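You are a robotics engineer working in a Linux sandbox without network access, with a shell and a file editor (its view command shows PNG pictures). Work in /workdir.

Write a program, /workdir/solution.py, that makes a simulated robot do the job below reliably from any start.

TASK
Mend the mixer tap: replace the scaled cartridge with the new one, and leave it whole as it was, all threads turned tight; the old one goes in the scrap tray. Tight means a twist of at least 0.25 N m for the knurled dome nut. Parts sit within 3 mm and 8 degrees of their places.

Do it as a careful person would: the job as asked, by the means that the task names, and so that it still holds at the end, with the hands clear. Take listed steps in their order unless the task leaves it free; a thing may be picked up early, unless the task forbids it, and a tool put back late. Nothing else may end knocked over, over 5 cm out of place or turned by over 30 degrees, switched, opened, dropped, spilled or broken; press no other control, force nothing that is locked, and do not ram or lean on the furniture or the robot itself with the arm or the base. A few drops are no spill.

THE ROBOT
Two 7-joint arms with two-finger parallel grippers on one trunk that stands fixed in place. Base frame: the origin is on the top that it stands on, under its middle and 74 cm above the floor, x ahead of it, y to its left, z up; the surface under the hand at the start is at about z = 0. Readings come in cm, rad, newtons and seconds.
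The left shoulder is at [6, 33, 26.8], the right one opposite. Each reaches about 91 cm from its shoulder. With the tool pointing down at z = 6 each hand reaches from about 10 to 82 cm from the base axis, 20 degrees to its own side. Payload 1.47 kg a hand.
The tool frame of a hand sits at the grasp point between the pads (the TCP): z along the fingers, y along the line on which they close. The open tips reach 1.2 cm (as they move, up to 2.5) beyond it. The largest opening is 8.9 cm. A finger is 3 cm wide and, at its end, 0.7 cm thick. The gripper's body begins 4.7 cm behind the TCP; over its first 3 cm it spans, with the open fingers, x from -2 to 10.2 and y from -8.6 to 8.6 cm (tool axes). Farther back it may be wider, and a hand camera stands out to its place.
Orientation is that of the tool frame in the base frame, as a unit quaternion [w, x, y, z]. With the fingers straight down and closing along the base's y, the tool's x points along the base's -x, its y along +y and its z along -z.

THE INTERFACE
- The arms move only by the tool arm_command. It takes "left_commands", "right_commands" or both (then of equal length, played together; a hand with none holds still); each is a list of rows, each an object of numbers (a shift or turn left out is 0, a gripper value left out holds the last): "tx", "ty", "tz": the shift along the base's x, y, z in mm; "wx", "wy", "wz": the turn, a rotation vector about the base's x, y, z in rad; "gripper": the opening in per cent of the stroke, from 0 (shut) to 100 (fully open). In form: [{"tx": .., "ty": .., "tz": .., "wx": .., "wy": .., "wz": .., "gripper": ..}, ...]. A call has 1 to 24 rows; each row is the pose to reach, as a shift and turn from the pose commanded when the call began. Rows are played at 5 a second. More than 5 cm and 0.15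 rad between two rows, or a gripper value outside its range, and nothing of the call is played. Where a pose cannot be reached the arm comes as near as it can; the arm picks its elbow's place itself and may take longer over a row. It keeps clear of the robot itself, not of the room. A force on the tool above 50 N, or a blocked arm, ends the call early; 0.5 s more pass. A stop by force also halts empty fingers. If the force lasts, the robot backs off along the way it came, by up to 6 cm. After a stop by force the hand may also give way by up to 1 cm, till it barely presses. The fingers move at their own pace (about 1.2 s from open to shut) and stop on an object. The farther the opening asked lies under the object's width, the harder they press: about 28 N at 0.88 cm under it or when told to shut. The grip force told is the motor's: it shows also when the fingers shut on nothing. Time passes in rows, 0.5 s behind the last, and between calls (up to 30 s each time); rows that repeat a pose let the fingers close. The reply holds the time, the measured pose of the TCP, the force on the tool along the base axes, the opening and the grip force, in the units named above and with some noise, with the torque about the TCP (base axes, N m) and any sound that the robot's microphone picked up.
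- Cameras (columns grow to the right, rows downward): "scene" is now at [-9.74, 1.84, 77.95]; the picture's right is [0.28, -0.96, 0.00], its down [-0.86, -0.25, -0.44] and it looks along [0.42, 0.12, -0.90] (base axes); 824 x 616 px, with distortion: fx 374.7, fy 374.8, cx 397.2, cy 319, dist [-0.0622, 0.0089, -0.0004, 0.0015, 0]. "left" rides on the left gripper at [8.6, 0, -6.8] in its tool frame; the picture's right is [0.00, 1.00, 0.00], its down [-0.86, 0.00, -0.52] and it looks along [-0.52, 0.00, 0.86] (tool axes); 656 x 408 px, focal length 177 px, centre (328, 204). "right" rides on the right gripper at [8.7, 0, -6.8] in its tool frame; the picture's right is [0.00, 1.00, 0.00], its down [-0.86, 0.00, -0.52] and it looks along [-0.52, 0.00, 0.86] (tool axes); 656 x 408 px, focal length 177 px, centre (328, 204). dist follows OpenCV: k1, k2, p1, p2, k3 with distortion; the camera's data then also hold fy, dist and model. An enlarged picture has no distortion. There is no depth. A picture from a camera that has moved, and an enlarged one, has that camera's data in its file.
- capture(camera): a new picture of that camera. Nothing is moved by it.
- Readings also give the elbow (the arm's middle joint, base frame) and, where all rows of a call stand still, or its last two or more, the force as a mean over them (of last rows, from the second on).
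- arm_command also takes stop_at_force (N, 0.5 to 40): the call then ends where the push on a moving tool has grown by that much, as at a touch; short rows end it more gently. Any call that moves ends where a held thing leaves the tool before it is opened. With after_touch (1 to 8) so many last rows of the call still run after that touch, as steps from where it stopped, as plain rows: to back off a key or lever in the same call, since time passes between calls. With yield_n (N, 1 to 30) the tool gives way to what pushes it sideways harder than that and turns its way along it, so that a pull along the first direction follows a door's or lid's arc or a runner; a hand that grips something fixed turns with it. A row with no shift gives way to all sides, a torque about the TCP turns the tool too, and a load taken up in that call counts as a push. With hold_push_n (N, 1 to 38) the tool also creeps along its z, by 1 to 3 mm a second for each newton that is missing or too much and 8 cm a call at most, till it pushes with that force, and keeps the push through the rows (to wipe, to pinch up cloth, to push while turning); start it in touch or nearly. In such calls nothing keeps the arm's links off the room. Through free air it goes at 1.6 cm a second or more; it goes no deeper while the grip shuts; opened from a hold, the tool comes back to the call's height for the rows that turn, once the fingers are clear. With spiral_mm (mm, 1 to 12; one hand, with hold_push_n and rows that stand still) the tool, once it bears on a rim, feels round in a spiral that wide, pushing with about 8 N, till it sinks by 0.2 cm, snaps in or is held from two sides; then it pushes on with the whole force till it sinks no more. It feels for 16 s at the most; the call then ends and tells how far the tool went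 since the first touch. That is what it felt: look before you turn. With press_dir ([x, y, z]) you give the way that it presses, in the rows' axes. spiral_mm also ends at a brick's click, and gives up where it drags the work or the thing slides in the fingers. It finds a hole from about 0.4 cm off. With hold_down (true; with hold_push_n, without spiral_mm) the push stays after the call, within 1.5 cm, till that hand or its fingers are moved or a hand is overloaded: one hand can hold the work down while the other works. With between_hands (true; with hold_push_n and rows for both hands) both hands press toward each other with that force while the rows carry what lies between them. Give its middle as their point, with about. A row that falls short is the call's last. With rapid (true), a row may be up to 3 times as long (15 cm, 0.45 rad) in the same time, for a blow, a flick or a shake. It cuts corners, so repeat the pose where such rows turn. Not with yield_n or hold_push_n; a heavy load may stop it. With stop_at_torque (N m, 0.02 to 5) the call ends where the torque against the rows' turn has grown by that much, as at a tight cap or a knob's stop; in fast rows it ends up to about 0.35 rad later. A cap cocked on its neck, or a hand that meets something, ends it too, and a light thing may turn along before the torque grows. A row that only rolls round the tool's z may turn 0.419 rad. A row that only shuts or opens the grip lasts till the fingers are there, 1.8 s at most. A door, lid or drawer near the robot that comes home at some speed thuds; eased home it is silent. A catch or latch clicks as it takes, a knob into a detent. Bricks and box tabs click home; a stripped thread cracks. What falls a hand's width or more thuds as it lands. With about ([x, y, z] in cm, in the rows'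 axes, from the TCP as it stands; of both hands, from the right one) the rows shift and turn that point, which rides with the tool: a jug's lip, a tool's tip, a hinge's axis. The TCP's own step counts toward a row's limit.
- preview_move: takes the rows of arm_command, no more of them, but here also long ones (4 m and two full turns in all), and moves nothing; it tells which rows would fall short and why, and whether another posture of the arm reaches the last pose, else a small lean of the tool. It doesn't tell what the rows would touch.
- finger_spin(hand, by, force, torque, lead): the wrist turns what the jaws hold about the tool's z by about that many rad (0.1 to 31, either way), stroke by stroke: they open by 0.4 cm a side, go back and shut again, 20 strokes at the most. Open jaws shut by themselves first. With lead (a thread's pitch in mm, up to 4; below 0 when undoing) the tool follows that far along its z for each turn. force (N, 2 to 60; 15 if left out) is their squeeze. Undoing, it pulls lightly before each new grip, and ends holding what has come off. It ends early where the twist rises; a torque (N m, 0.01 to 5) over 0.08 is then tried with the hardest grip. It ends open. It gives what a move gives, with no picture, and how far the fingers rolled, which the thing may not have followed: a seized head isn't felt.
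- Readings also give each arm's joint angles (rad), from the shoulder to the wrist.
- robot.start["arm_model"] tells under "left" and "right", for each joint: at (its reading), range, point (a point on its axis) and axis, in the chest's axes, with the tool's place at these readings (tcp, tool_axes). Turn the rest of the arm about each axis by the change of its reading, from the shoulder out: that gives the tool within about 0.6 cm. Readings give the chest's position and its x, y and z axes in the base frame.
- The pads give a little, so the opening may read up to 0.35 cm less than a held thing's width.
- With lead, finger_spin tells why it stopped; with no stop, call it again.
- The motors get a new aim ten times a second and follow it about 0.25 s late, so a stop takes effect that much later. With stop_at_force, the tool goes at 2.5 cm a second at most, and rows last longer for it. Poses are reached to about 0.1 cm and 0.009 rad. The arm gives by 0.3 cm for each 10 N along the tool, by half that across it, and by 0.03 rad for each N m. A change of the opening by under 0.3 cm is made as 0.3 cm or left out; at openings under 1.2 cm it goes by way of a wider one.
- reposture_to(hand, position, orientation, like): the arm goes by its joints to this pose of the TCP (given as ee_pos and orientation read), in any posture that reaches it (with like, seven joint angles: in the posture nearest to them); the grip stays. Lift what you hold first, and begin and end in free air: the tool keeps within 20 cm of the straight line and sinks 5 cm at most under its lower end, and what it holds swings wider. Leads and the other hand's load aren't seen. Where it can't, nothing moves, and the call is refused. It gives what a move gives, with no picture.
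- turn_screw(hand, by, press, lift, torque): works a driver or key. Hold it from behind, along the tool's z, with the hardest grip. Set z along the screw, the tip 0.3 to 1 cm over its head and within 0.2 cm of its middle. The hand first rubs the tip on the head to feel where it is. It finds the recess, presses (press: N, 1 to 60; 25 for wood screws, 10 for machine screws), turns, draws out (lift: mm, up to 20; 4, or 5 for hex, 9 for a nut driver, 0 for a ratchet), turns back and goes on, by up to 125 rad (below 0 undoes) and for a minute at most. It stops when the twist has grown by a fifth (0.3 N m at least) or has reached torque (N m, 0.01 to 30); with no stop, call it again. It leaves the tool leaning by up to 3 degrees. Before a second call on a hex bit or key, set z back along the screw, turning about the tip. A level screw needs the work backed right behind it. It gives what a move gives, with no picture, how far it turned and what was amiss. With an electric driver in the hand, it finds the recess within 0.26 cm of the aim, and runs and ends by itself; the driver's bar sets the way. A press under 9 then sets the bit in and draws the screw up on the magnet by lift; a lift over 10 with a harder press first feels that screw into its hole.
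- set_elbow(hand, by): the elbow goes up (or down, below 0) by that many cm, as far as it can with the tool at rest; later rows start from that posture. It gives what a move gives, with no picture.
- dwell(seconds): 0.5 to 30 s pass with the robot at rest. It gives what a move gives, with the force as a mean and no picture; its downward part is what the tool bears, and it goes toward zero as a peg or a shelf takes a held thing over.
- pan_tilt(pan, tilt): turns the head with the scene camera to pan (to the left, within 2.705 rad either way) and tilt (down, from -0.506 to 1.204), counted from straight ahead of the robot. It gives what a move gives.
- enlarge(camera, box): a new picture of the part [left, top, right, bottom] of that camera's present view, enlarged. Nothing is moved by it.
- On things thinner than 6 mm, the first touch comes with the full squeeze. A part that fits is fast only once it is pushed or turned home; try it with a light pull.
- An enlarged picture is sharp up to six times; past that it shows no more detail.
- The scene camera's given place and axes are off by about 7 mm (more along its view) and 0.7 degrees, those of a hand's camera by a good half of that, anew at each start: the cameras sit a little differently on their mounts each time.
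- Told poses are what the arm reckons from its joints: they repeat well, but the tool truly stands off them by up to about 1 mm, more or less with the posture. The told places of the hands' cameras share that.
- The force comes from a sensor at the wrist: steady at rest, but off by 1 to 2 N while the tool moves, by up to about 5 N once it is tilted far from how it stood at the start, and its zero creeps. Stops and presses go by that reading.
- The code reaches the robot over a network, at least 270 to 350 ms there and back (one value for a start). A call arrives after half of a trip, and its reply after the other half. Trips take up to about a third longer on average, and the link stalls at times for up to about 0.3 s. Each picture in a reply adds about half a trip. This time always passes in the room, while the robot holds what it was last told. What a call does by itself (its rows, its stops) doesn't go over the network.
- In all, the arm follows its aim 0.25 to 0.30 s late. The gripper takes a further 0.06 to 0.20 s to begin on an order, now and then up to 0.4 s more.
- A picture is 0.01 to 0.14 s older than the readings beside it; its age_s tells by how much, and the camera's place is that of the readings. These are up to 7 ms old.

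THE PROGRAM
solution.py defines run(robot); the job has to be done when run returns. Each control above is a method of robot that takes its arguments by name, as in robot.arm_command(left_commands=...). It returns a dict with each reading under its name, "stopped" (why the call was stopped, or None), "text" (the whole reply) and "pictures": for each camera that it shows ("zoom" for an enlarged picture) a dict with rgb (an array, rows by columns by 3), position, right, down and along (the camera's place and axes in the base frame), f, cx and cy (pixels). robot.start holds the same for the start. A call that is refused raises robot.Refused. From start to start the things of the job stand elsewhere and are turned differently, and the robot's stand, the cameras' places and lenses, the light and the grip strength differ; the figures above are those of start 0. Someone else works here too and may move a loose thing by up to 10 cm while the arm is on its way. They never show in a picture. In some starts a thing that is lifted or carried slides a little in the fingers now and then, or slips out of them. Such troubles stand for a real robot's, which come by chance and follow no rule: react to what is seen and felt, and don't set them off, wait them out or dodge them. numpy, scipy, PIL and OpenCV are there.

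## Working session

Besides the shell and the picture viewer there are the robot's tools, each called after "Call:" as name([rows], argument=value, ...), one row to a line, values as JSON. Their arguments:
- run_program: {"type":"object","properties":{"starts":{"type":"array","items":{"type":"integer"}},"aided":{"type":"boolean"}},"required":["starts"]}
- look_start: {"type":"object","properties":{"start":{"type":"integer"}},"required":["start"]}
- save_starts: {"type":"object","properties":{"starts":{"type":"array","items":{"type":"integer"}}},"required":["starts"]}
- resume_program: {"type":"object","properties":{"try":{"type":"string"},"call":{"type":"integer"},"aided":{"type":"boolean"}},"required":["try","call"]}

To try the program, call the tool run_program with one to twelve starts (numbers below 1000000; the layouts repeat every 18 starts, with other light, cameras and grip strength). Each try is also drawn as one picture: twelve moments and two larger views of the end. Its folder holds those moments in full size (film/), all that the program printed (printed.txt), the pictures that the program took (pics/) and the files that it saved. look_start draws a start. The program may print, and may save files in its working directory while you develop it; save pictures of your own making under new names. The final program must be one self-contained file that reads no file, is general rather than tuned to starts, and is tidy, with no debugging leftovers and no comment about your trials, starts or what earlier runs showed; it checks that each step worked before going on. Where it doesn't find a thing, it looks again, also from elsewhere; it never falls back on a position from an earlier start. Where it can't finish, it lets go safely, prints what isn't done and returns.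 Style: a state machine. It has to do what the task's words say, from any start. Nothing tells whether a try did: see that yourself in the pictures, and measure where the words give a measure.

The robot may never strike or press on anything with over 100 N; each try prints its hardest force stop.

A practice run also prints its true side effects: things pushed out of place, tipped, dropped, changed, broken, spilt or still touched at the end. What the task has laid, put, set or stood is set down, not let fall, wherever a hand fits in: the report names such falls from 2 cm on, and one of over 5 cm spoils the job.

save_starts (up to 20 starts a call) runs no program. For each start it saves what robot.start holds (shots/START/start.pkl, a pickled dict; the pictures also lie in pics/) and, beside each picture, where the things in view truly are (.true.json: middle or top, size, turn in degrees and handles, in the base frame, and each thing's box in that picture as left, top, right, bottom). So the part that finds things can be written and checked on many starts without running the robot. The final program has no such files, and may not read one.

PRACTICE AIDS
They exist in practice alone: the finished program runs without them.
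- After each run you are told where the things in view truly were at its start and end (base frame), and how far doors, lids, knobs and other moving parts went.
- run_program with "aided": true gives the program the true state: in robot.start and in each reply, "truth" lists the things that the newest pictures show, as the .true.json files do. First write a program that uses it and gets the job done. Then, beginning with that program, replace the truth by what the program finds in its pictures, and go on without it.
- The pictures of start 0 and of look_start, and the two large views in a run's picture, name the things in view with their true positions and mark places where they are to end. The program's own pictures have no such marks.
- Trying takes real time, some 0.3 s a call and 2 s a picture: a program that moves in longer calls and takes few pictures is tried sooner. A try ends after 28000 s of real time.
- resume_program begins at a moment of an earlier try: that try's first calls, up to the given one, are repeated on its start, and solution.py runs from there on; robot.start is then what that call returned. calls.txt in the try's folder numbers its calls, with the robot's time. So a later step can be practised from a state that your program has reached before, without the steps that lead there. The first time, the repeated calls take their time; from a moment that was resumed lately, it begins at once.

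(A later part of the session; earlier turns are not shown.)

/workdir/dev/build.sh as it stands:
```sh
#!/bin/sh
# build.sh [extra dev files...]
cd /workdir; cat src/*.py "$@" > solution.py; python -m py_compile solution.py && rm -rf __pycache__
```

```bash
cd /workdir; cat src/g_hands.py
```

```text
# ---------------------------------------------------------------- handling

TRIES = 12
MOST_PUSH = 40.0
GIVE = 0.013


class Hands:
    """What the arms can do: go about, look for things, take parts, set them down and press them."""

    def __init__(self, link, room, eyes):
        self.link, self.room, self.eyes = link, room, eyes
        self.main, self.missed = room.arms[0], []

    # going about

    def check(self, arm, stopped=None):
        """Raises a setback where the load has gone or a move met something."""
        if arm.held and (arm.opening < arm.hold.width - 0.55 or "left the tool" in (stopped or "")):
            name = arm.held
            self.link.call("dwell", seconds=2.0)
            if arm.opening < 0.4:
                self.room.last_seen[name], arm.held, arm.hold = arm.load_pose, None, None
                raise Setback(f"the {NAMES[name]} slipped out of the fingers")
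            arm.hold = arm.hold._replace(width=arm.opening, square=False)
            raise Setback(f"the {NAMES[name]} shifted in the fingers")
        if stopped:
            raise Setback(f"a move was stopped: {stopped}")

    def move(self, arm, goal, step=3.0, **options):
        self.check(arm, arm.line(goal, step, **options))

    def feel(self, arm, goal, force, step=0.3):
        """Moves slowly toward a pose; tells whether something was met on the way."""
        stopped = arm.line(goal, step, stop_at_force=force)
        met = "as much as was asked" in (stopped or "")
        self.check(arm, None if met else stopped)
        return met

    def settle(self, arm, joints=None):
        gap = self.room.gap(moved_balls(arm.aim, arm.end_balls(arm.opening)))
        arm.settle(np.clip(gap / 2, 0.15, 1.5), joints)
        self.check(arm)

    def travel(self, arm, goal, opening=None, then=()):
        """Takes a hand to a pose, if there is a clear way and it can then go on to some more poses."""
        legs = self.room.path(arm, goal, max(arm.opening, opening or 0))
        if legs is None or not arm.can_follow([*legs[0], *legs[1], *then], opening):
            return False
        for leg in legs:
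            while stage := self.room.stage(arm, leg):
                self.check(arm, arm.play(stage, opening))
                self.settle(arm)
                leg = leg[len(stage):]
        if apart(arm.pose, goal)[0] > 0.5:
            raise Setback("the arm fell short of its goal")
        return True

    def travel_to_any(self, arm, goals, opening=None):
        return any(self.travel(arm, goal, opening) for goal in itertools.islice(goals, TRIES))

    def back_away(self, arm):
        """Shifts or rolls a hand that cannot be raised, toward where it has more room."""
        room, balls, guard = self.room, arm.end_balls(arm.opening), guard_balls(arm.opening)

        def room_over(tool):
            rising = np.vstack([moved_balls(shift(z=rise) @ tool, balls) for rise in (2, 4, 6, 9, 12)])
            return room.gap(rising), room.robot_gap(arm, moved_balls(tool, balls), moved_balls(tool, guard))

        for _ in range(6):
            least = min(0.0, room.gap(moved_balls(arm.aim, balls)) - 0.05)
            if arm.aim[2, 3] > 30 or (room_over(arm.aim)[0] > least and arm.can_follow([shift(z=8) @ arm.aim])):
                return
            tools = [shift(*step) @ arm.aim for step in circle(1.5, count=8)]
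            tools += [arm.aim @ turn(z=roll) for roll in (-0.4, 0.4)]
            tools = [tool for tool in tools if room.gap(moved_balls(tool, balls)) > least] + [arm.aim]
            arm.line(max(tools, key=lambda tool: np.minimum(room_over(tool), (0.5, 9)).sum()), 0.5, stop_at_force=5)

    def retire(self, arm, places):
        """Takes an arm up and out of the way of work at some places."""
        for tool, joints in self.room.retreats(arm, places)[:TRIES]:
            if self.travel(arm, tool, STROKE):
                self.settle(arm, joints)
                return

    # looking

    def go_look(self, arm, points, rolls, stand):
        """Brings a hand's camera to where it sees some points, at one of some rolls and near a stand from them."""
        centre, hidden = points.mean(0) * [1, 1, 0], self.room.hider(without=arm)
        options = []
        for (rank, roll), change in itertools.product(enumerate(rolls), grid((0, -6, 6, 14), (0, -6, 6), (0, 4, 9))):
            tool = standing(*centre, arm.polar(centre)[1] + roll) @ shift(*change + stand) @ DOWN
            strain = self.room.strain(arm, tool, STROKE)
            if strain is not None and self.room.gap(moved_balls(tool, hand_balls(STROKE))) > 3:
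                view = self.eyes.foreseen(arm.side, tool)
                seen = view.shows(view.project(points), 15) & ~hidden(view, points)
                options.append((strain + 8 * (1 - seen.mean()) + 0.2 * rank + 0.15 * np.linalg.norm(change), tool))
        return self.travel_to_any(arm, cheapest(options), STROKE)

    def outlooks(self, near):
        """Moves the cameras to one outlook after another, at first round a pose if there is one."""
        yield
        height = 28 if {"tap", "leaflet"} <= self.room.poses.keys() else 36
        other = self.room.other(self.main)
        areas = [] if near is None else [(self.main, place_of(near))]
        areas += [(arm, arm.shoulder + circle(32, count=6)[i]) for i in (0, 1, -1) for arm in (self.main, other)]
        for arm, centre in areas:
            self.link.call("pan_tilt", pan=float(np.arctan2(centre[1], centre[0] + 10)), tilt=1.1)
            for roll in (0.0, 2.0, -2.0):
                points = self.room.ground(centre + np.r_[circle(8, count=8), circle(16, count=8)], "tap")
                if self.go_look(arm, points + [0, 0, 1.5], roll + np.array([0, 0.4, -0.4]), [10, 0, height]):
                    if height > 30:
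                        self.room.mat.add(self.eyes.wide(arm.side))
                    yield
            if arm is other:
                self.retire(arm, [self.main.shoulder + [25, 0, 0], [25, 0, 0]])

    def inspect(self, name, pose, height):
        """What the working hand's camera shows of a thing near a pose, from a good place at some height."""
        self.room.poses[name], points = pose, carry(pose, SHAPES[name].points[::4])
        try:
            placed = self.go_look(self.main, points, np.radians([0, 45, -45, 90, -90, 135, -135]), [6, 0, height])
        finally:
            self.room.last_seen[name] = self.room.poses.pop(name)
        merit, pose = self.eyes.examine(name, self.main.side, pose)
        return Sighting(merit if placed else 0.7 * merit, pose)

    def search(self, name, near):
        """Looks for a thing everywhere and from many places; a calibrated camera has to confirm what the others see."""
        duds = []
        for count, _ in enumerate(self.outlooks(near)):
            sighting = self.eyes.seek(name, near, duds)
            if self.main.side in self.eyes.calibrated and sighting.merit > 0.8 * CREDIBLE:
                closer = self.inspect(name, sighting.pose, 22)
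                if closer.merit > CREDIBLE:
                    return closer.pose
                if sighting.merit > CERTAIN:
                    return sighting.pose
                duds.append(sighting.pose)
            elif sighting.merit > max(CREDIBLE, 0.6 - 0.05 * count):
                return sighting.pose
        raise Impasse(f"the {NAMES[name]} is nowhere to be seen")

    def find(self, name, arm=None):
        """Measures a thing with an arm's camera where it should be, or else searches for it."""
        room = self.room
        expected = room.last_seen[name] = room.poses.pop(name, room.last_seen.get(name))
        sighting = self.eyes.examine(name, arm.side, expected) if arm else Sighting(0.0, expected)
        room.poses[name] = sighting.pose if sighting.merit > CREDIBLE else self.search(name, expected)

    def look_at(self, name, height):
        """Takes the working hand to a good view of a thing, and measures it anew."""
        expected = self.room.poses[name]
        sighting = self.inspect(name, expected, height)
        self.room.poses[name] = sighting.pose if sighting.merit > CREDIBLE else self.search(name, expected)

    def calibrate(self, arm, name):
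        """Looks at the tap from all round with an arm's camera to learn how that is mounted; gives the tap's pose."""
        tap, shots = self.room.poses["tap"], []
        points = carry(tap, SHAPES[name].points[::3])
        for roll, stand in ((-1.9, (-2, 4, 23)), (-0.6, (5, -4, 25)), (0.6, (-2, -4, 23)), (1.9, (5, 4, 25))):
            if self.go_look(arm, points, roll + np.array([0, 0.3, -0.3, 0.6, -0.6]), stand):
                hidden = self.room.hider(*("tap", *PARTS) if name == "whole" else ["tap"])
                for area in (circle(8, 1.0), circle(3, SHAPES[name].corners[:, 2].max() - 1.5)):
                    shots.append((self.eyes.close_up(arm.side, carry(tap, area), 1.5), hidden))
        if len(shots) < 4:
            raise Setback("the tap cannot be seen from enough sides")
        return self.eyes.calibrate(arm.side, SHAPES[name], shots)

    # taking

    def take(self, arm, name, rate):
        """Grips a part in the way that rates best, after a last look at it; tells whether there was a way."""
        for attempt in range(5):
            expected = self.room.poses[name]
            grips = (grip for grip in self.room.grips(arm, name, rate) if grip.square or self.untried(expected @ grip.tool))
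            for grip in itertools.islice(grips, TRIES):
                tool = expected @ grip.tool
                if self.travel(arm, tool @ shift(z=-HOVER), grip.width + SPARE_OPENING, then=[tool]):
                    break
            else:
                return False
            seated = self.room.on_tap(name) and self.room.misfit(name).aside < 1e-6
            if not seated and (attempt == 0 or self.eyes.has_sight_of(arm, name)):
                self.find(name, arm)
            distance, angle = apart(tool, self.room.poses[name] @ grip.tool)
            if distance < 0.6 and angle < 0.15 and apart(arm.aim, tool)[0] < HOVER + 1:
                self.close_on(arm, name, grip)
                return True
        raise Setback(f"the {NAMES[name]} is not where it was seen")

    def untried(self, tool):
        return all(distance > 1.0 or angle > 0.3 for distance, angle in (apart(tool, each) for each in self.missed))

    def close_on(self, arm, name, grip):
        tool = self.room.poses[name] @ grip.tool
        self.move(arm, tool @ shift(z=-HOVER))
        met = self.feel(arm, tool, 6, step=1.0) and apart(arm.pose, tool)[0] > 0.25
        if not met:
            arm.grip(0)
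        self.room.last_seen[name] = self.room.poses.pop(name)
        if met or not -0.4 < arm.opening - grip.width < (0.4 if grip.square else 0.6):
            self.missed.append(tool)
            arm.grip(grip.width + SPARE_OPENING)
            self.move(arm, tool @ shift(z=-HOVER))
            raise Setback(f"the fingers missed the {NAMES[name]}")
        arm.held, arm.hold = name, grip

    def lift(self, arm):
        """Raises the load, gently while it is on the tap."""
        name, pose = arm.held, arm.load_pose
        rise = CLEAR_HEIGHT[name] + 0.5 - pose[2, 3] if self.room.over_tap(pose) else 0.0
        if rise > 0 and self.feel(arm, shift(z=rise) @ arm.aim, 10 if name == "nut" else MOST_PUSH):
            raise Setback(f"the {NAMES[name]} does not come off")
        self.move(arm, shift(z=1.0 if rise > 0 else 2.5) @ arm.aim, 1.0)

    # setting down

    def bring_over(self, arm, options, height):
        """Carries the load to some height over the best of some (strain, pose) within reach; gives that pose."""
        ranked = enumerate(itertools.islice(options, 3 * TRIES))
        for pose in cheapest((strain + 0.1 * rank, pose) for rank, (strain, pose) in ranked)[:TRIES]:
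            tool = pose @ arm.hold.tool
            if self.travel(arm, shift(z=height) @ tool, then=[tool]):
                return pose
        raise Setback(f"there is no way to bring the {NAMES[arm.held]} to its place")

    def lower(self, arm, pose, free):
        """Lowers the load to a pose till it touches, by feel from some height on; gives the height that is left."""
        self.eyes.measure_load(arm)
        tool = pose @ arm.hold.tool
        self.move(arm, shift(z=max(free, arm.aim[2, 3] - tool[2, 3])) @ tool)
        self.move(arm, shift(z=free) @ tool)
        self.feel(arm, shift(z=-1.0) @ tool, 4)
        return arm.pose[2, 3] - tool[2, 3]

    def release(self, arm):
        """Opens the fingers and draws the hand back."""
        name, opening = arm.held, arm.opening + SPARE_OPENING
        self.room.poses[name], arm.held, arm.hold = arm.load_pose, None, None
        arm.grip(opening)
        self.move(arm, arm.aim @ shift(z=-HOVER), 1.5)

    def set_down(self, arm, pose):
        name = arm.held
        if self.lower(arm, pose, 1.2) > 0.8:
            raise Setback(f"something is in the way of the {NAMES[name]}")
        self.release(arm)
        self.find(name, arm)

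    def park(self, arm, erect=True):
        """Sets the load on a bare place where the working hand can take it: as upright as can be, or as it lies."""
        name, grip = arm.held, arm.hold
        upright, level = stance(name, grip), level_stance(name, arm.load_pose)
        keep_level = upright is None or (not erect and clears_ground(level @ grip.tool, grip.width))
        pose = level if keep_level else upright
        spots = self.room.free_spots(self.main, name)
        for _ in range(4):
            placed = self.bring_over(arm, self.room.placings(arm, name, grip, pose, spots, 2.5), 7.5)
            under = carry(placed, SHAPES[name].corners[::3]) * [1, 1, 0]
            if self.eyes.shows_mat(arm.side, (under[:, None] + circle(1.5, count=4)).reshape(-1, 3)):
                self.set_down(arm, placed)
                return
            spots = [spot for spot in spots if np.linalg.norm(spot[:2] - placed[:2, 3]) > 10]
        raise Setback(f"there is no bare place for the {NAMES[name]}")

    # getting a part into the right grip

    def fetch(self, name, rate):
        """Takes a part up in the working hand, after standing it elsewhere or otherwise as long as no grip rates."""
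        for _ in range(6):
            if self.take(self.main, name, rate):
                self.lift(self.main)
                return
            self.rearrange(name)
        raise Setback(f"the {NAMES[name]} cannot be got into the right grip")

    def rearrange(self, name):
        def rate(grip):
            pose = stance(name, grip)
            return None if pose is None else 8 * tilt_of(pose) + 4 * carry(pose, SHAPES[name].middle)[2]

        if self.take(self.main, name, rate):
            self.lift(self.main)
            self.park(self.main)
            return
        other = self.room.other(self.main)
        places = [place_of(self.room.poses[each]) for each in ("tap", name)]
        self.retire(self.main, places)
        try:
            if other.side not in self.eyes.calibrated:
                self.calibrate(other, "tap")
            if not self.take(other, name, rate):
                raise Setback(f"the {NAMES[name]} lies where no hand can take it")
            self.lift(other)
            self.park(other)
        finally:
            if not other.held:
                self.retire(other, [place_of(pose) for pose in self.room.poses.values()])

    # pressing

    def press(self, arm, enough):
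        """Pushes down step by step, giving way sideways, till enough(push) holds or the push is as hard as is safe."""
        zero, felt = arm.force_at_rest(), np.zeros(3)
        for _ in range(30):
            if enough(felt[2]) or felt[2] > MOST_PUSH:
                break
            sink = np.clip(0.03 * (MOST_PUSH + 2 - felt[2]), 0.05, 0.25 if arm.held else 0.12)
            self.check(arm, arm.play([shift(*GIVE * felt[:2], -sink) @ arm.aim] * 3))
            felt = arm.force - zero
        self.check(arm, arm.play([arm.pose] * 3))


# ---------------------------------------------------------------- turning the nut

PITCH, THREAD_LENGTH = 0.15, 0.6
MOST_TURNING = 45.0
SNUG_TWIST, ENOUGH_TWIST, FULL_TWIST = 0.1, 0.32, 0.42


class Strokes:
    """Turns the nut in the working hand by rolls of the wrist, following its thread, with a new grip for each roll."""

    def __init__(self, hands, way):
        self.hands, self.arm, self.way = hands, hands.main, way
        self.axis, self.opening, self.done, self.turned = self.arm.aim, self.arm.opening + 1.1, 0.0, 0.0
        self.first, self.last = -self.room_to_roll(-way), self.room_to_roll(way)

    def room_to_roll(self, way):
        arm, room, tools = self.arm, self.hands.room, []
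        rolls = way * np.arange(0.2, 5.5, 0.2)
        rolled = [self.axis @ turn(z=-roll) for roll in rolls if abs(arm.roll(self.axis) + roll) < 2.55]
        for tool, joints in zip(rolled, arm.course(rolled)):
            if room.strain(arm, tool, self.opening) is None or room.link_gap(arm, joints) < 0.3:
                break
            tools.append(tool)
        while tools and not arm.can_follow(tools, self.opening):
            del tools[-2:]
        return 0.2 * len(tools)

    def pose(self, done, turned):
        """The tool's pose when a stroke has gone so far, and the nut has been turned by so much in all."""
        rise = min(THREAD_LENGTH, turned * PITCH / (2 * np.pi))
        return shift(z=self.way * rise) @ self.axis @ turn(z=-self.way * done)

    def roll(self, goal, step, **options):
        """Rolls the wrist to a place in the stroke, with the nut if it is held; tells whether the twist stopped it."""
        if self.last - self.first < 0.55:
            raise Setback("the hand has no room to turn the dome nut")
        held, middle = bool(self.arm.held), (self.first + self.last) / 2
        gains = np.linspace(0, goal - self.done, 2 + int(abs(goal - self.done) / step))[1:]
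        stopped = self.arm.play([self.pose(self.done + gain, self.turned + held * gain) for gain in gains], **options)
        done = middle + wrapped(self.way * (yaw_of(self.arm.aim) - yaw_of(self.axis)) - middle)
        self.done, self.turned = done, self.turned + held * (done - self.done)
        if stopped == "out of reach":
            self.first, self.last = (self.first, done - 0.25) if gains[0] > 0 else (done + 0.25, self.last)
            return self.roll(np.clip(done, self.first, self.last), step)
        twisted = "torque grew" in (stopped or "")
        self.hands.check(self.arm, None if twisted else stopped)
        return twisted

    def grip_anew(self):
        arm, room, grip = self.arm, self.hands.room, self.arm.hold
        room.poses["nut"], arm.held, arm.hold = arm.load_pose, None, None
        arm.grip(self.opening)
        self.roll(self.first, 0.4)
        arm.grip(0)
        room.last_seen["nut"], arm.held, arm.hold = room.poses.pop("nut"), "nut", grip

    def undo(self):
        """Turns till a light pull, free of any side load, lifts the nut; tells whether it came to that."""
        arm = self.arm
        while self.turned < MOST_TURNING:
            self.roll(self.last, 0.4)
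            self.hands.move(arm, shift(*GIVE * arm.force_at_rest()[:2]) @ arm.aim)
            if not self.hands.feel(arm, shift(z=1.0) @ arm.aim, 8, step=0.1):
                return True
            self.hands.move(arm, self.pose(self.done, self.turned))
            self.grip_anew()
        return False

    def tighten(self):
        """Runs the nut down, then turns on in small steps till it is tight; gives the twist that it withstood."""
        zero = np.median([self.twist_at(self.done) for _ in range(3)])
        while self.turned < MOST_TURNING:
            twisted = self.roll(self.last, 0.07, stop_at_torque=0.2)
            if self.done > self.last - 0.35:
                self.grip_anew()
            elif twisted:
                twists = []
                while len(twists) < 3 or (SNUG_TWIST < np.median(twists[-3:]) < FULL_TWIST and len(twists) < 11):
                    twists.append(self.twist_at(self.done + 0.03) - zero)
                if (twist := np.median(twists[-5:] if len(twists) == 11 else twists[-3:])) > ENOUGH_TWIST:
                    return twist
        return 0.0

    def twist_at(self, goal):
        self.roll(goal, 0.1)
        return self.arm.reading("moment")[2]
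```

```bash
cd /workdir; cat src/h_job.py; cat dev/hooks.py dev/x23.py
```

```text
# ---------------------------------------------------------------- the job

MOST_VISITS = 7
STEPS = {"survey": "finding the things", "measure_tap": "measuring the tap", "remove_lever": "taking the lever off",
         "remove_nut": "undoing the dome nut", "scrap_old": "putting the scaled cartridge in the tray",
         "fit_cartridge": "fitting the new cartridge", "fit_nut": "setting the dome nut on",
         "tighten_nut": "tightening the dome nut", "fit_lever": "setting the lever on",
         "latch_lever": "pressing the lever home", "inspect": "the last look"}


class Job:
    """A state machine: each state is a method that does one step, checks it and names the next state."""

    def __init__(self, robot):
        self.link = Link(robot)
        self.room = Room([Arm(self.link, side) for side in ("right", "left")])
        self.eyes = Eyes(self.link, self.room)
        self.hands = Hands(self.link, self.room, self.eyes)
        self.mended = False

    @property
    def arm(self):
        return self.hands.main

    def run(self):
        state, visits, shaken = "survey", Counter(), False
        while state != "done" and visits[state] < MOST_VISITS:
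            visits[state] += 1
            try:
                if shaken:
                    self.take_stock()
                state, shaken = getattr(self, state)(), False
            except Setback as setback:
                print(f"Setback in {STEPS[state]}: {setback}.")
                shaken = True
            except Impasse as impasse:
                print(f"Giving up in {STEPS[state]}: {impasse}.")
                break
        self.withdraw()
        if state == "done":
            print("The tap is mended.")
        else:
            print("Not done:", "; ".join(list(STEPS.values())[list(STEPS).index(state):]))

    def empty(self, arm):
        """Lets go of a part where it sits on the tap, else sets it down on the mat."""
        pose = arm.load_pose
        if self.room.over_tap(pose) and pose[2, 3] < SEAT_HEIGHT[arm.held] + 0.8:
            self.hands.release(arm)
        else:
            self.hands.lift(arm)
            self.hands.park(arm, erect=False)

    def take_stock(self):
        """After a setback: empties the hands and finds the things that have gone."""
        for arm in self.room.arms:
            self.hands.back_away(arm)
            if arm.held:
                self.empty(arm)
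        for name in (*PARTS, "tray") if "tap" in self.room.poses else ():
            if name not in self.room.poses:
                self.hands.find(name)

    def withdraw(self):
        """Leaves both hands empty and clear of the things."""
        for arm in self.room.arms:
            try:
                if arm.held:
                    self.empty(arm)
            except (Setback, Impasse):
                if arm.held:
                    arm.line(shift(z=-arm.aim[2, 3]) @ arm.aim, 0.5, stop_at_force=4)
                    arm.held = None
                    arm.grip(arm.opening + SPARE_OPENING)
            if arm.aim[2, 3] < 30:
                arm.line(shift(z=30 - arm.aim[2, 3]) @ arm.aim, stop_at_force=10)

    def fetch_to_fit(self, name):
        """Takes a part in a grip with which it can be fitted, holds it over the tap and lowers it till it touches."""
        def rate(grip):
            return next(self.room.seatings(self.arm, name, grip), [None])[0] if grip.square else None

        self.hands.fetch(name, rate)
        rim = CLEAR_HEIGHT[name] - SEAT_HEIGHT[name]
        seat = self.hands.bring_over(self.arm, self.room.seatings(self.arm, name, self.arm.hold), rim + 1.5)
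        return self.hands.lower(self.arm, seat, rim + 0.6)

    def take_nut_to_turn(self):
        """Grips the nut on the tap where the hand has room to roll both ways."""
        def rate(grip):
            tools = [self.room.poses["nut"] @ grip.tool @ turn(z=roll) for roll in (-0.8, -0.4, 0.4, 0.8)]
            return sum(3 for tool in tools if self.room.strain(self.arm, tool, grip.width + 1.1, ["nut"]) is None)

        if not self.hands.take(self.arm, "nut", lambda grip: rate(grip) if grip.square else None):
            raise Setback("the dome nut is out of reach")

    def height_left(self, name):
        return self.arm.load_pose[2, 3] - SEAT_HEIGHT[name]

    def feel_for_hole(self):
        stopped = self.arm.play([self.arm.aim] * 3, hold_push_n=8, spiral_mm=3)
        self.hands.check(self.arm, stopped if "left the tool" in (stopped or "") else None)

    def let_go_and_look(self, name):
        self.hands.release(self.arm)
        self.hands.find(name, self.arm)

    def sits(self, name, up):
        return self.room.on_tap(name) and self.room.misfit(name).within(up)

    # the states

    def survey(self):
        room = self.room
        for camera in CAMERAS:
            room.mat.add(self.eyes.wide(camera))
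        for name in ("leaflet", "whole", "tray", "new"):
            if name not in room.poses:
                self.hands.find(name)
        room.set_tap(room.poses.pop("whole"))
        return "measure_tap"

    def measure_tap(self):
        room = self.room
        work = [place_of(room.poses[name]) for name in ("tap", "tap", "tap", "tray", "new")]
        self.hands.main, idle = sorted(room.arms, key=lambda arm: sum(
            max(0, 25 - reach, reach - 58) + 0.01 * abs(reach - 40) for reach, _ in map(arm.polar, work)))
        self.hands.retire(idle, work)
        room.set_tap(self.hands.calibrate(self.arm, "whole"))
        self.hands.look_at("leaflet", 34)
        return "remove_lever"

    def remove_lever(self):
        if self.room.on_tap("lever"):
            self.hands.fetch("lever", lambda grip: 0.0 if grip.square else 10.0)
            self.hands.park(self.arm)
        return "remove_nut"

    def remove_nut(self):
        if self.room.on_tap("nut"):
            self.take_nut_to_turn()
            if not Strokes(self.hands, 1).undo():
                self.let_go_and_look("nut")
                raise Setback("the dome nut is still on its thread")
            self.hands.lift(self.arm)
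            self.hands.park(self.arm)
        return "scrap_old"

    def scrap_old(self):
        room, arm = self.room, self.arm

        def placings(grip):
            pose = level_stance("old", room.poses["old"] if "old" in room.poses else arm.load_pose)
            return room.placings(arm, "old", grip, pose, room.tray_spots(), 0.5)

        if not room.in_tray("old"):
            self.hands.fetch("old", lambda grip: next(placings(grip), [None])[0])
            for _ in range(3):
                tray = room.poses["tray"]
                pose = self.hands.bring_over(arm, placings(arm.hold), 7.5)
                sighting = self.eyes.examine("tray", arm.side, tray)
                if sighting.merit < CREDIBLE:
                    room.last_seen["tray"] = room.poses.pop("tray")
                    raise Setback("the scrap tray is not where it was")
                room.poses["tray"] = sighting.pose
                if apart(tray, sighting.pose)[0] < 0.5:
                    break
            self.hands.set_down(arm, pose)
            if not room.in_tray("old"):
                raise Setback("the scaled cartridge is not in the tray")
        return "inspect" if self.mended else "fit_cartridge"

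    def fit_cartridge(self):
        if not self.sits("new", 0.2):
            if self.fetch_to_fit("new") > 2.6:
                self.feel_for_hole()
            if self.height_left("new") > 2.6:
                raise Setback("the new cartridge does not find the bore")
            self.hands.press(self.arm, lambda push: push > 25 and self.height_left("new") < 0.15)
            self.let_go_and_look("new")
            if not self.sits("new", 0.2):
                raise Setback("the new cartridge is not down in its seat")
        return "fit_nut"

    def fit_nut(self):
        if not self.sits("nut", 0.8):
            if self.fetch_to_fit("nut") > 0.85:
                self.feel_for_hole()
            self.let_go_and_look("nut")
            if not self.sits("nut", 0.8):
                raise Setback("the dome nut does not sit square on its thread")
        return "tighten_nut"

    def tighten_nut(self):
        room = self.room
        room.poses["nut"] = shift(z=room.misfit("nut").up) @ room.seat("nut")
        self.take_nut_to_turn()
        twist = Strokes(self.hands, -1).tighten()
        self.let_go_and_look("nut")
        if twist < ENOUGH_TWIST or not self.sits("nut", 0.35):
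            print("The dome nut did not run down tight; it is taken off again.")
            return "remove_nut"
        print(f"The dome nut withstands {twist:.2f} N m.")
        return "fit_lever"

    def fit_lever(self):
        if not self.sits("lever", 0.6):
            if self.fetch_to_fit("lever") > 1.0:
                self.feel_for_hole()
            self.let_go_and_look("lever")
            if not self.sits("lever", 0.6):
                raise Setback("the lever does not sit on the stem")
        return "latch_lever"

    def latch_lever(self):
        room, arm = self.room, self.arm
        top = room.seat("lever") @ shift(z=2.56 + tip_reach(0))
        tools = cheapest((strain if strain is None else strain + abs(np.sin(yaw)), tool)
                         for yaw in np.radians(range(0, 360, 30)) for tool in [top @ turn(z=yaw) @ DOWN]
                         for strain in [room.strain(arm, tool, 0, ["lever"])])
        if not self.hands.travel_to_any(arm, [shift(z=2.5) @ tool for tool in tools]):
            raise Setback("the lever is out of reach")
        arm.grip(0)
        self.link.sounds.clear()
        if self.hands.feel(arm, shift(z=-3.0) @ arm.aim, 3):
            self.hands.press(arm, lambda push: self.link.heard("snap"))
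        self.hands.move(arm, shift(z=2.5) @ arm.aim)
        arm.grip(STROKE)
        self.hands.find("lever", arm)
        if not (self.link.heard("snap") or self.lever_holds()) or not self.sits("lever", 0.2):
            return "fit_lever"
        self.mended = True
        return "inspect"

    def lever_holds(self):
        """Tries the lever with a light pull."""
        if not self.hands.take(self.arm, "lever", lambda grip: 0.0 if grip.square else None):
            raise Setback("the lever is out of reach")
        start, zero = self.arm.aim, self.arm.force_at_rest()
        for rise in np.arange(0.04, 0.3, 0.04):
            self.arm.play([shift(z=rise) @ start] * 3)
            pull = zero[2] - self.arm.force[2]
            if pull > 3.5:
                break
        self.hands.feel(self.arm, start, 8, step=0.1)
        self.let_go_and_look("lever")
        return pull > 3.5 and not self.link.heard("pop")

    def inspect(self):
        self.hands.look_at("old", 22)
        sighting = self.eyes.examine("tray", self.arm.side, self.room.poses["tray"])
        if sighting.merit > CREDIBLE:
            self.room.poses["tray"] = sighting.pose
        return "done" if self.room.in_tray("old") else "scrap_old"


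def run(robot):
    Job(robot).run()


# ---- dev hooks
import pickle, traceback, time
np.set_printoptions(precision=2, suppress=True, linewidth=190, legacy='1.25')
LOG, TRUTH, NOW, CAP = [], {}, [0.0], [1500]
TN = {'lever': 'tap lever', 'nut': 'knurled dome nut', 'old': 'scaled cartridge', 'new': 'new cartridge', 'tray': 'scrap tray', 'leaflet': 'leaflet'}
def say(*a): print(f"[{len(LOG)} t{NOW[0]:.0f}]", *a)
def packed(r):
    return {**r, 'pictures': {k: {**p, 'rgb': cv2.imencode('.png', p['rgb'])[1]} for k, p in r['pictures'].items()}}
def note(r):
    NOW[0] = r.get('t', NOW[0])
    if r['pictures']:
        TRUTH.clear(); TRUTH.update({t['name']: t for t in r.get('truth', [])})
def off(name, P):
    t = TRUTH.get(TN.get(name))
    if P is None: return ''
    txt = f"at {place_of(P)} yaw {np.degrees(yaw_of(P)):.0f} tilt {np.degrees(tilt_of(P)):.0f}"
    if t is None: return txt
    c = carry(P, SHAPES[name].corners); mid = (c.min(0) + c.max(0)) / 2 if t.get('tilt', 0) > 3 else carry(P, SHAPES[name].middle)
    d = np.r_[mid[:2] - t['centre'][:2], c[:, 2].min() - t['foot_top_z'][0]]
    dy = np.degrees(wrapped(yaw_of(P) - np.radians(t['yaw']), PERIOD.get(name, np.pi)))
    return txt + f" | err {d} {dy:.0f}deg truetilt {t.get('tilt')}" + (' BAD' if np.abs(d).max() > 0.3 and name != 'leaflet' else '')
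def wrap(cls, name, after=None, before=None):
    old = getattr(cls, name)
    def new(s, *a, **k):
        if before: before(s, *a, **k)
        r = old(s, *a, **k)
        if after: after(r, s, *a, **k)
        return r
    setattr(cls, name, new)
def after_call(r, s, name, **a):
    LOG.append((name, a, packed(r))); note(r)
    if NOW[0] > CAP[0]: raise RuntimeError('dev time cap')
    heard = [l for l in r['text'].splitlines() if l.startswith('heard')]
    side = a.get('hand') or ('left' if 'left_commands' in a else 'right')
    if name == 'preview_move' and 'fall short' in r['text']: say('   preview:', r['text'].splitlines()[0][:170])
    elif r.get('stopped') or heard:
        say('   ', name, side, 'stopped:', r.get('stopped'), heard, 'p', r.get(side + '_ee_pos'), 'F', r.get(side + '_ft_force'), 'w', r.get(side + '_grip_width'))
wrap(Link, 'call', after_call)
SEEN = []
def record(kind):
    def f(s, *a):
        SEEN.append((kind, len(LOG), [x.side if isinstance(x, Arm) else x for x in a], dict(s.room.poses), {x.side: (x.held, x.hold and tuple(x.hold)) for x in s.room.arms}, dict(s.corrections), list(s.link.pictures)))
    return f
for _n in ('examine', 'measure_load', 'seek'): wrap(Eyes, _n, before=record(_n))
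wrap(Eyes, 'examine', lambda r, s, n, c, g: say(f"  examine {n} {c} merit {r.merit:.2f}", off(n, r.pose)))
wrap(Eyes, 'seek', lambda r, s, n, g, d: say(f"  seek {n} merit {r.merit:.2f}"))
wrap(Eyes, 'measure_load', lambda r, s, a: say(f"  load {a.held} seen {r}", off(a.held, a.load_pose)))
wrap(Eyes, 'shows_mat', lambda r, s, *a: r or say("  NO MAT"))
wrap(Eyes, 'calibrate', lambda r, s, side, sh, shots: say(f"  calibrated {side} {len(shots)} tap {place_of(r)} {np.degrees(yaw_of(r)):.1f}", TRUTH.get(TN['nut'], {}).get('centre'), TRUTH.get(TN['lever'], {}).get('yaw'), place_of(s.corrections[side]), np.degrees(rotvec_of(s.corrections[side]))))
wrap(Hands, 'close_on', lambda r, s, a, n, g: say(f" {a.side} took {n} lean {np.degrees(lean_of(a.pose)):.0f} roll {a.roll(a.pose):.1f} w {a.opening} square {g.square}"))
wrap(Hands, 'lower', lambda r, s, a, p, f: say(f"  lowered {a.held} to {place_of(p)} left {r:.2f}"))
wrap(Hands, 'press', lambda r, s, a, e: say(f"  pressed to {place_of(a.pose)}"))
wrap(Strokes, 'roll', lambda r, s, g, step, **k: s.arm.held and say(f"   stroke done {s.done:.2f} of {s.first:.1f}..{s.last:.1f} turned {s.turned:.2f} M {s.arm.reading('moment')} F {s.arm.force} j {s.arm.reading('joint angles')[2::2]}"))
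for _n in [*STEPS, 'take_stock', 'withdraw']: wrap(Job, _n, before=lambda s, _n=_n: say('==', _n, f'cpu {time.process_time():.0f}'))
def run(robot):
    LOG.append(('start', {}, packed(robot.start))); note(robot.start)
    try: main(robot)
    except Exception: print(traceback.format_exc()[-1500:])
    finally:
        say('END', f'cpu {time.process_time():.0f}'); pickle.dump(LOG, open('log.pkl', 'wb')); pickle.dump(SEEN, open('seen.pkl', 'wb')); print('\n' * 1500)
def main(robot): Job(robot).run()

# staged drops over the tap: samples how parts come to rest, and practises the recovery
CAP[0] = 2100
def truth_of(job, name):
    for cam in (job.arm.side, 'scene'):
        job.link.pictures.pop(cam, None); job.eyes.wide(cam)
        if TN[name] in TRUTH: return TRUTH[TN[name]]
def views(job):
    tap, arm = job.room.poses['tap'], job.arm; points = carry(tap, np.r_[circle(8, 0, 8), circle(5, 15, 8)] + [0, -2, 0]); first = len(LOG)
    for roll in (-1.9, -0.6, 0.6, 1.9):
        if job.hands.go_look(arm, points, roll + np.array([0, 0.3, -0.3]), [4, 0, 27]):
            job.eyes.close_up(arm.side, points, 2.0); SEEN.append(('view', len(LOG) - 1, [arm.side], dict(job.room.poses), {}, dict(job.eyes.corrections), []))
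    say('VIEWS', first, len(LOG))
def get(job, name):
    for visit in range(4):
        try:
            job.take_stock()
            job.hands.fetch(name, lambda grip: next(job.room.seatings(job.arm, name, grip), [None])[0] if grip.square else None)
            return True
        except Setback as e: say('Setback', e)
    say('FAILED', name)
def drop(job, name, rng):
    room, arm, hands = job.room, job.arm, job.hands
    r, a = rng.uniform(0, 5.5), rng.uniform(0, 6.28); h = CLEAR_HEIGHT[name] - SEAT_HEIGHT[name] + rng.uniform(1.5, 4.5)
    options = [(s, shift(r * np.cos(a), r * np.sin(a), h) @ p @ turn(z=rng.normal() * 0.3)) for s, p in room.seatings(arm, name, arm.hold)]
    hands.bring_over(arm, options, 0.0); at = arm.load_pose
    arm.grip(arm.opening + rng.choice([0.35, 0.7])); arm.play([arm.aim] * 3); arm.grip(0)
    room.last_seen[name], arm.held, arm.hold = at, None, None; job.link.call('dwell', seconds=2.0)
    if arm.opening > 0.4: arm.grip(arm.opening + 2); say('still between the fingers'); hands.move(arm, shift(z=4) @ arm.aim)
    t = truth_of(job, name); rel = t and carry(inverse(room.poses['tap']), t['centre'])
    say('DROP', name, carry(inverse(room.poses['tap']), place_of(at)), '->', rel, t and (t.get('tilt'), t['foot_top_z'], round(t['yaw'] - np.degrees(yaw_of(room.poses['tap'])))))
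    if t is None or np.hypot(*rel[:2]) < 13: views(job)
_outlooks = Hands.outlooks
Hands.outlooks = lambda s, near: itertools.islice(_outlooks(s, near), 4 if 'tap' in s.room.poses else 99)
def main(robot):
    rng = np.random.default_rng(int(robot.start['pictures']['scene']['rgb'].sum()) + SEED)
    job = Job(robot); job.survey(); job.measure_tap(); first = rng.choice(3, p=FIRST); say('first', first)
    for k, name in enumerate(('lever', 'nut', 'old')):
        if name == 'nut':
            job.take_nut_to_turn(); Strokes(job.hands, 1).undo(); job.hands.lift(job.arm)
        elif not get(job, name): return
        for _ in range(0 if k < first else 3 if k < 2 else 9):
            try: drop(job, name, rng)
            except Setback as e: say('Setback in drop', e)
            if not get(job, name): return
            say('RECOVERED', name)
        job.hands.park(job.arm)
    job.withdraw()
SEED, FIRST = 0, [0.45, 0.35, 0.2]
```

```bash
cd /workdir; dev/build.sh; wc -l solution.py; tail -5 solution.py
```

```text
2022 solution.py
        return "done" if self.room.in_tray("old") else "scrap_old"


def run(robot):
    Job(robot).run()
```

Call:
run_program(starts=[200,201,202,203,204,205,206,207,208,209,210,211])

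```text
start 200: the program ran to its end; ended at 594 s after 328 calls; force stops 0; side effects: none; picture: runs/031_start200/film.png
truly, at the start (base frame, cm): new cartridge middle [11.0, 1.2, 3.3], turned 122.0 degrees; knurled dome nut middle [18.0, 15.0, 10.9], turned 0.0 degrees; tap lever middle [18.0, 11.5, 14.1], turned 0.0 degrees; scrap top [18.8, -15.9, 0.4], turned -118.0 degrees; leaflet middle [49.8, 3.4, 13.3], turned -103.0 degrees
truly, at the end (base frame, cm): new cartridge middle [18.0, 15.0, 11.0], turned 180.0 degrees; knurled dome nut middle [18.0, 15.0, 10.9], turned -58.0 degrees; tap lever middle [18.0, 11.5, 14.1], turned 1.0 degrees; scaled cartridge middle [19.9, -14.3, 3.7], turned -37.0 degrees; scrap top [18.8, -15.9, 0.4], turned -118.0 degrees; scrap tray middle [18.8, -15.9, 1.5], turned -118.0 degrees; leaflet middle [49.8, 3.4, 13.3], turned -103.0 degrees
The dome nut withstands 0.46 N m.
The tap is mended.

start 201: the program ran to its end; ended at 695 s after 377 calls; force stops 0; side effects: none; picture: runs/031_start201/film.png
truly, at the start (base frame, cm): new cartridge middle [15.7, 23.6, 3.3], turned -70.0 degrees; knurled dome nut middle [23.0, 15.0, 10.9], turned 0.0 degrees; tap lever middle [23.0, 11.5, 14.1], turned 0.0 degrees; scrap top [29.2, -13.9, 0.4], turned -87.0 degrees; leaflet middle [53.1, 4.7, 13.3], turned -69.0 degrees; scrap tray middle [29.2, -13.9, 1.5], turned -87.0 degrees
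truly, at the end (base frame, cm): new cartridge middle [23.1, 15.0, 11.0], turned 0.0 degrees; knurled dome nut middle [23.0, 15.0, 10.9], turned -11.0 degrees; tap lever middle [23.0, 11.6, 14.1], turned 1.0 degrees; scaled cartridge middle [29.5, -13.9, 3.7], turned -51.0 degrees; scrap top [29.2, -13.9, 0.4], turned -87.0 degrees; scrap tray middle [29.2, -13.9, 1.5], turned -87.0 degrees; leaflet middle [53.1, 4.7, 13.3], turned -69.0 degrees
Setback in fitting the new cartridge: the new cartridge slipped out of the fingers.
The dome nut withstands 0.44 N m.
The tap is mended.

start 202: the program ran to its end; ended at 693 s after 404 calls; force stops 0; side effects: none; picture: runs/031_start202/film.png
truly, at the start (base frame, cm): new cartridge middle [18.6, 25.5, 3.3], turned -87.0 degrees; knurled dome nut middle [33.9, 22.6, 10.9], turned -45.0 degrees; tap lever middle [31.5, 20.2, 14.1], turned -45.0 degrees; scrap top [17.7, -7.7, 0.4], turned -137.0 degrees; leaflet middle [50.4, 11.0, 13.3], turned -129.0 degrees
truly, at the end (base frame, cm): knurled dome nut middle [33.9, 22.6, 10.9], turned -57.0 degrees; tap lever middle [31.5, 20.2, 14.1], turned -44.0 degrees; scaled cartridge middle [17.8, -7.8, 3.7], turned -134.0 degrees; scrap top [17.7, -7.7, 0.4], turned -137.0 degrees; scrap tray middle [17.7, -7.7, 1.5], turned -137.0 degrees; leaflet middle [50.4, 11.0, 13.3], turned -129.0 degrees
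The dome nut withstands 0.57 N m.
Setback in setting the lever on: the lever slipped out of the fingers.
Setback in setting the lever on: the lever slipped out of the fingers.
The tap is mended.

start 203: the program ran to its end; ended at 597 s after 316 calls; force stops 0; side effects: none; picture: runs/031_start203/film.png
truly, at the start (base frame, cm): new cartridge middle [29.5, -32.1, 3.3], turned -7.0 degrees; knurled dome nut middle [23.0, -15.0, 10.9], turned 0.0 degrees; tap lever middle [23.0, -18.5, 14.1], turned 0.0 degrees; scrap top [17.2, -47.9, 0.4], turned -92.0 degrees; leaflet middle [50.8, -11.6, 13.3], turned -102.0 degrees; scrap tray middle [17.2, -47.9, 1.5], turned -92.0 degrees
truly, at the end (base frame, cm): new cartridge middle [23.0, -15.0, 11.0], turned 0.0 degrees; knurled dome nut middle [23.0, -15.0, 10.9], turned -61.0 degrees; tap lever middle [23.0, -18.5, 14.1], turned 0.0 degrees; scaled cartridge middle [17.2, -47.6, 3.7], turned -143.0 degrees; scrap top [17.2, -47.9, 0.4], turned -92.0 degrees; scrap tray middle [17.2, -47.9, 1.5], turned -92.0 degrees
The dome nut withstands 0.61 N m.
The tap is mended.

start 204: the program ran to its end; ended at 612 s after 326 calls; force stops 0; side effects: none; picture: runs/031_start204/film.png
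truly, at the start (base frame, cm): new cartridge middle [30.7, -1.2, 3.3], turned 9.0 degrees; knurled dome nut middle [19.8, -8.5, 10.9], turned 45.0 degrees; tap lever middle [22.2, -10.9, 14.1], turned 45.0 degrees; scrap top [49.8, -26.6, 0.4], turned -67.0 degrees; leaflet middle [48.6, 3.5, 13.3], turned -50.0 degrees; scrap tray middle [49.8, -26.6, 1.5], turned -67.0 degrees
truly, at the end (base frame, cm): new cartridge middle [19.8, -8.4, 11.0], turned 45.0 degrees; knurled dome nut middle [19.8, -8.5, 10.9], turned 62.0 degrees; tap lever middle [22.2, -10.9, 14.1], turned 45.0 degrees; scaled cartridge middle [49.9, -26.4, 3.7], turned -82.0 degrees; scrap top [49.8, -26.6, 0.4], turned -67.0 degrees; scrap tray middle [49.8, -26.6, 1.5], turned -67.0 degrees; leaflet middle [48.6, 3.5, 13.3], turned -50.0 degrees
The dome nut withstands 0.52 N m.
The tap is mended.

start 205: the program ran to its end; ended at 572 s after 308 calls; force stops 0; side effects: none; picture: runs/031_start205/film.png
truly, at the start (base frame, cm): new cartridge middle [18.0, 14.4, 3.3], turned 73.0 degrees; knurled dome nut middle [33.9, 22.6, 10.9], turned -45.0 degrees; tap lever middle [31.5, 20.2, 14.1], turned -45.0 degrees; scrap top [23.7, -0.5, 0.4], turned 160.0 degrees; leaflet middle [56.4, 12.6, 13.3], turned -118.0 degrees; scrap tray middle [23.7, -0.5, 1.5], turned 160.0 degrees
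truly, at the end (base frame, cm): knurled dome nut middle [33.9, 22.6, 10.9], turned -50.0 degrees; tap lever middle [31.5, 20.2, 14.1], turned -45.0 degrees; scaled cartridge middle [23.8, -0.1, 3.7], turned -152.0 degrees; scrap top [23.7, -0.5, 0.4], turned 160.0 degrees; scrap tray middle [23.7, -0.5, 1.5], turned 160.0 degrees; leaflet middle [56.4, 12.6, 13.3], turned -118.0 degrees
The dome nut withstands 0.57 N m.
The tap is mended.

start 206: the program ran to its end; ended at 566 s after 310 calls; force stops 0; side effects: none; picture: runs/031_start206/film.png
truly, at the start (base frame, cm): new cartridge middle [23.6, 12.4, 3.3], turned -132.0 degrees; knurled dome nut middle [33.9, 22.6, 10.9], turned -45.0 degrees; tap lever middle [31.5, 20.2, 14.1], turned -45.0 degrees; scrap top [25.1, -2.2, 0.4], turned -51.0 degrees; leaflet middle [60.5, 14.3, 13.3], turned -116.0 degrees
truly, at the end (base frame, cm): new cartridge middle [34.0, 22.6, 11.0], turned -45.0 degrees; knurled dome nut middle [33.9, 22.6, 10.9], turned -75.0 degrees; tap lever middle [31.5, 20.2, 14.1], turned -45.0 degrees; scaled cartridge middle [24.8, -2.1, 3.7], turned -152.0 degrees; scrap top [25.1, -2.2, 0.4], turned -51.0 degrees; scrap tray middle [25.1, -2.2, 1.5], turned -51.0 degrees; leaflet middle [60.5, 14.3, 13.3], turned -116.0 degrees
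The dome nut withstands 0.47 N m.
The tap is mended.

start 207: the program ran to its end; ended at 596 s after 313 calls; force stops 0; side effects: none; picture: runs/031_start207/film.png
truly, at the start (base frame, cm): new cartridge middle [46.5, -27.2, 3.3], turned -11.0 degrees; knurled dome nut middle [34.0, -22.6, 10.9], turned 45.0 degrees; tap lever middle [36.4, -25.1, 14.1], turned 45.0 degrees; scrap top [47.4, -52.1, 0.4], turned -56.0 degrees; leaflet middle [50.9, 5.7, 13.3], turned -37.0 degrees
truly, at the end (base frame, cm): new cartridge middle [34.0, -22.6, 11.0], turned -135.0 degrees; knurled dome nut middle [34.0, -22.6, 10.9], turned 26.0 degrees; tap lever middle [36.4, -25.0, 14.1], turned 45.0 degrees; scaled cartridge middle [47.4, -52.0, 3.7], turned 65.0 degrees; scrap top [47.4, -52.1, 0.4], turned -56.0 degrees; scrap tray middle [47.4, -52.1, 1.5], turned -56.0 degrees; leaflet middle [50.9, 5.7, 13.3], turned -37.0 degrees
The dome nut withstands 0.55 N m.
The tap is mended.

start 208: the program ran to its end; ended at 713 s after 393 calls; force stops 0; side effects: none; picture: runs/031_start208/film.png
truly, at the start (base frame, cm): new cartridge middle [11.0, 1.0, 3.3], turned -133.0 degrees; knurled dome nut middle [18.0, 10.0, 10.9], turned 0.0 degrees; tap lever middle [18.0, 6.5, 14.1], turned 0.0 degrees; scrap top [24.3, -12.0, 0.4], turned -140.0 degrees; leaflet middle [51.4, 10.8, 13.3], turned -100.0 degrees; scrap tray middle [24.3, -12.0, 1.5], turned -140.0 degrees
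truly, at the end (base frame, cm): knurled dome nut middle [18.0, 10.0, 10.9], turned -73.0 degrees; tap lever middle [18.0, 6.5, 14.1], turned 0.0 degrees; scaled cartridge middle [24.3, -12.0, 3.7], turned -41.0 degrees; scrap top [24.3, -12.0, 0.4], turned -140.0 degrees; scrap tray middle [24.3, -12.0, 1.5], turned -140.0 degrees; leaflet middle [51.4, 10.8, 13.3], turned -100.0 degrees
The dome nut withstands 0.46 N m.
Setback in setting the lever on: the lever slipped out of the fingers.
The tap is mended.

start 209: the program ran to its end; ended at 560 s after 306 calls; force stops 0; side effects: none; picture: runs/031_start209/film.png
truly, at the start (base frame, cm): new cartridge middle [48.5, -52.0, 3.3], turned -138.0 degrees; knurled dome nut middle [33.9, -22.6, 10.9], turned 45.0 degrees; tap lever middle [36.4, -25.1, 14.1], turned 45.0 degrees; scrap top [55.0, -33.9, 0.4], turned -28.0 degrees; leaflet middle [49.9, -0.1, 13.3], turned -47.0 degrees
truly, at the end (base frame, cm): new cartridge middle [34.0, -22.6, 11.0], turned -135.0 degrees; knurled dome nut middle [33.9, -22.6, 10.9], turned 30.0 degrees; tap lever middle [36.4, -25.1, 14.1], turned 45.0 degrees; scaled cartridge middle [55.2, -34.0, 3.7], turned 89.0 degrees; scrap top [55.0, -33.9, 0.4], turned -28.0 degrees; scrap tray middle [55.0, -33.9, 1.5], turned -28.0 degrees; leaflet middle [49.9, -0.1, 13.3], turned -47.0 degrees
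The dome nut withstands 0.50 N m.
The tap is mended.

start 210: the program ran to its end; ended at 601 s after 316 calls; force stops 0; side effects: none; picture: runs/031_start210/film.png
truly, at the start (base frame, cm): new cartridge middle [27.8, -19.1, 3.3], turned 55.0 degrees; knurled dome nut middle [23.0, -5.0, 10.9], turned 0.0 degrees; tap lever middle [23.0, -8.5, 14.1], turned 0.0 degrees; scrap top [20.8, -38.7, 0.4], turned -105.0 degrees; leaflet middle [49.8, 0.8, 13.3], turned -92.0 degrees
truly, at the end (base frame, cm): new cartridge middle [23.0, -5.0, 11.0], turned 180.0 degrees; knurled dome nut middle [23.0, -5.0, 10.9], turned -69.0 degrees; tap lever middle [23.0, -8.5, 14.1], turned 0.0 degrees; scaled cartridge middle [20.9, -38.8, 3.7], turned -111.0 degrees; scrap top [20.8, -38.7, 0.4], turned -105.0 degrees; scrap tray middle [20.8, -38.7, 1.5], turned -105.0 degrees
The dome nut withstands 0.46 N m.
The tap is mended.

start 211: the program ran to its end; ended at 630 s after 338 calls; force stops 0; side effects: none; picture: runs/031_start211/film.png
truly, at the start (base frame, cm): new cartridge middle [20.2, -29.8, 3.3], turned -167.0 degrees; knurled dome nut middle [19.8, -8.5, 10.9], turned 45.0 degrees; tap lever middle [22.2, -10.9, 14.1], turned 45.0 degrees; scrap top [36.3, -39.7, 0.4], turned -79.0 degrees; leaflet middle [36.8, 6.1, 13.3], turned -25.0 degrees; scrap tray middle [36.3, -39.7, 1.5], turned -79.0 degrees
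truly, at the end (base frame, cm): new cartridge middle [19.8, -8.4, 11.0], turned -135.0 degrees; knurled dome nut middle [19.8, -8.5, 10.9], turned 57.0 degrees; tap lever middle [22.3, -10.9, 14.1], turned 45.0 degrees; scaled cartridge middle [36.8, -39.4, 3.7], turned -102.0 degrees; scrap top [36.3, -39.7, 0.4], turned -79.0 degrees; scrap tray middle [36.3, -39.7, 1.5], turned -79.0 degrees; leaflet middle [36.8, 6.1, 13.3], turned -25.0 degrees
The dome nut withstands 0.43 N m.
The tap is mended.
```

```bash
cd /workdir; cp solution.py dev/sol_031.py; mkdir -p dev/src_031; cp src/*.py dev/src_031/; ls runs/031_start202; ls runs/031_start202/film; cat runs/031_start202/printed.txt; grep -h -i "heard\|thud" runs/031_start20[128]/calls.txt | head -20
```

```text
calls.txt
film
film.png
pics
printed.txt
solution.py
00_0s.png
01_26s.png
02_67s.png
03_91s.png
04_131s.png
05_168s.png
06_238s.png
07_295s.png
08_406s.png
09_512s.png
10_631s.png
11_693s.png
The dome nut withstands 0.57 N m.
Setback in setting the lever on: the lever slipped out of the fingers.
Setback in setting the lever on: the lever slipped out of the fingers.
The tap is mended.
```

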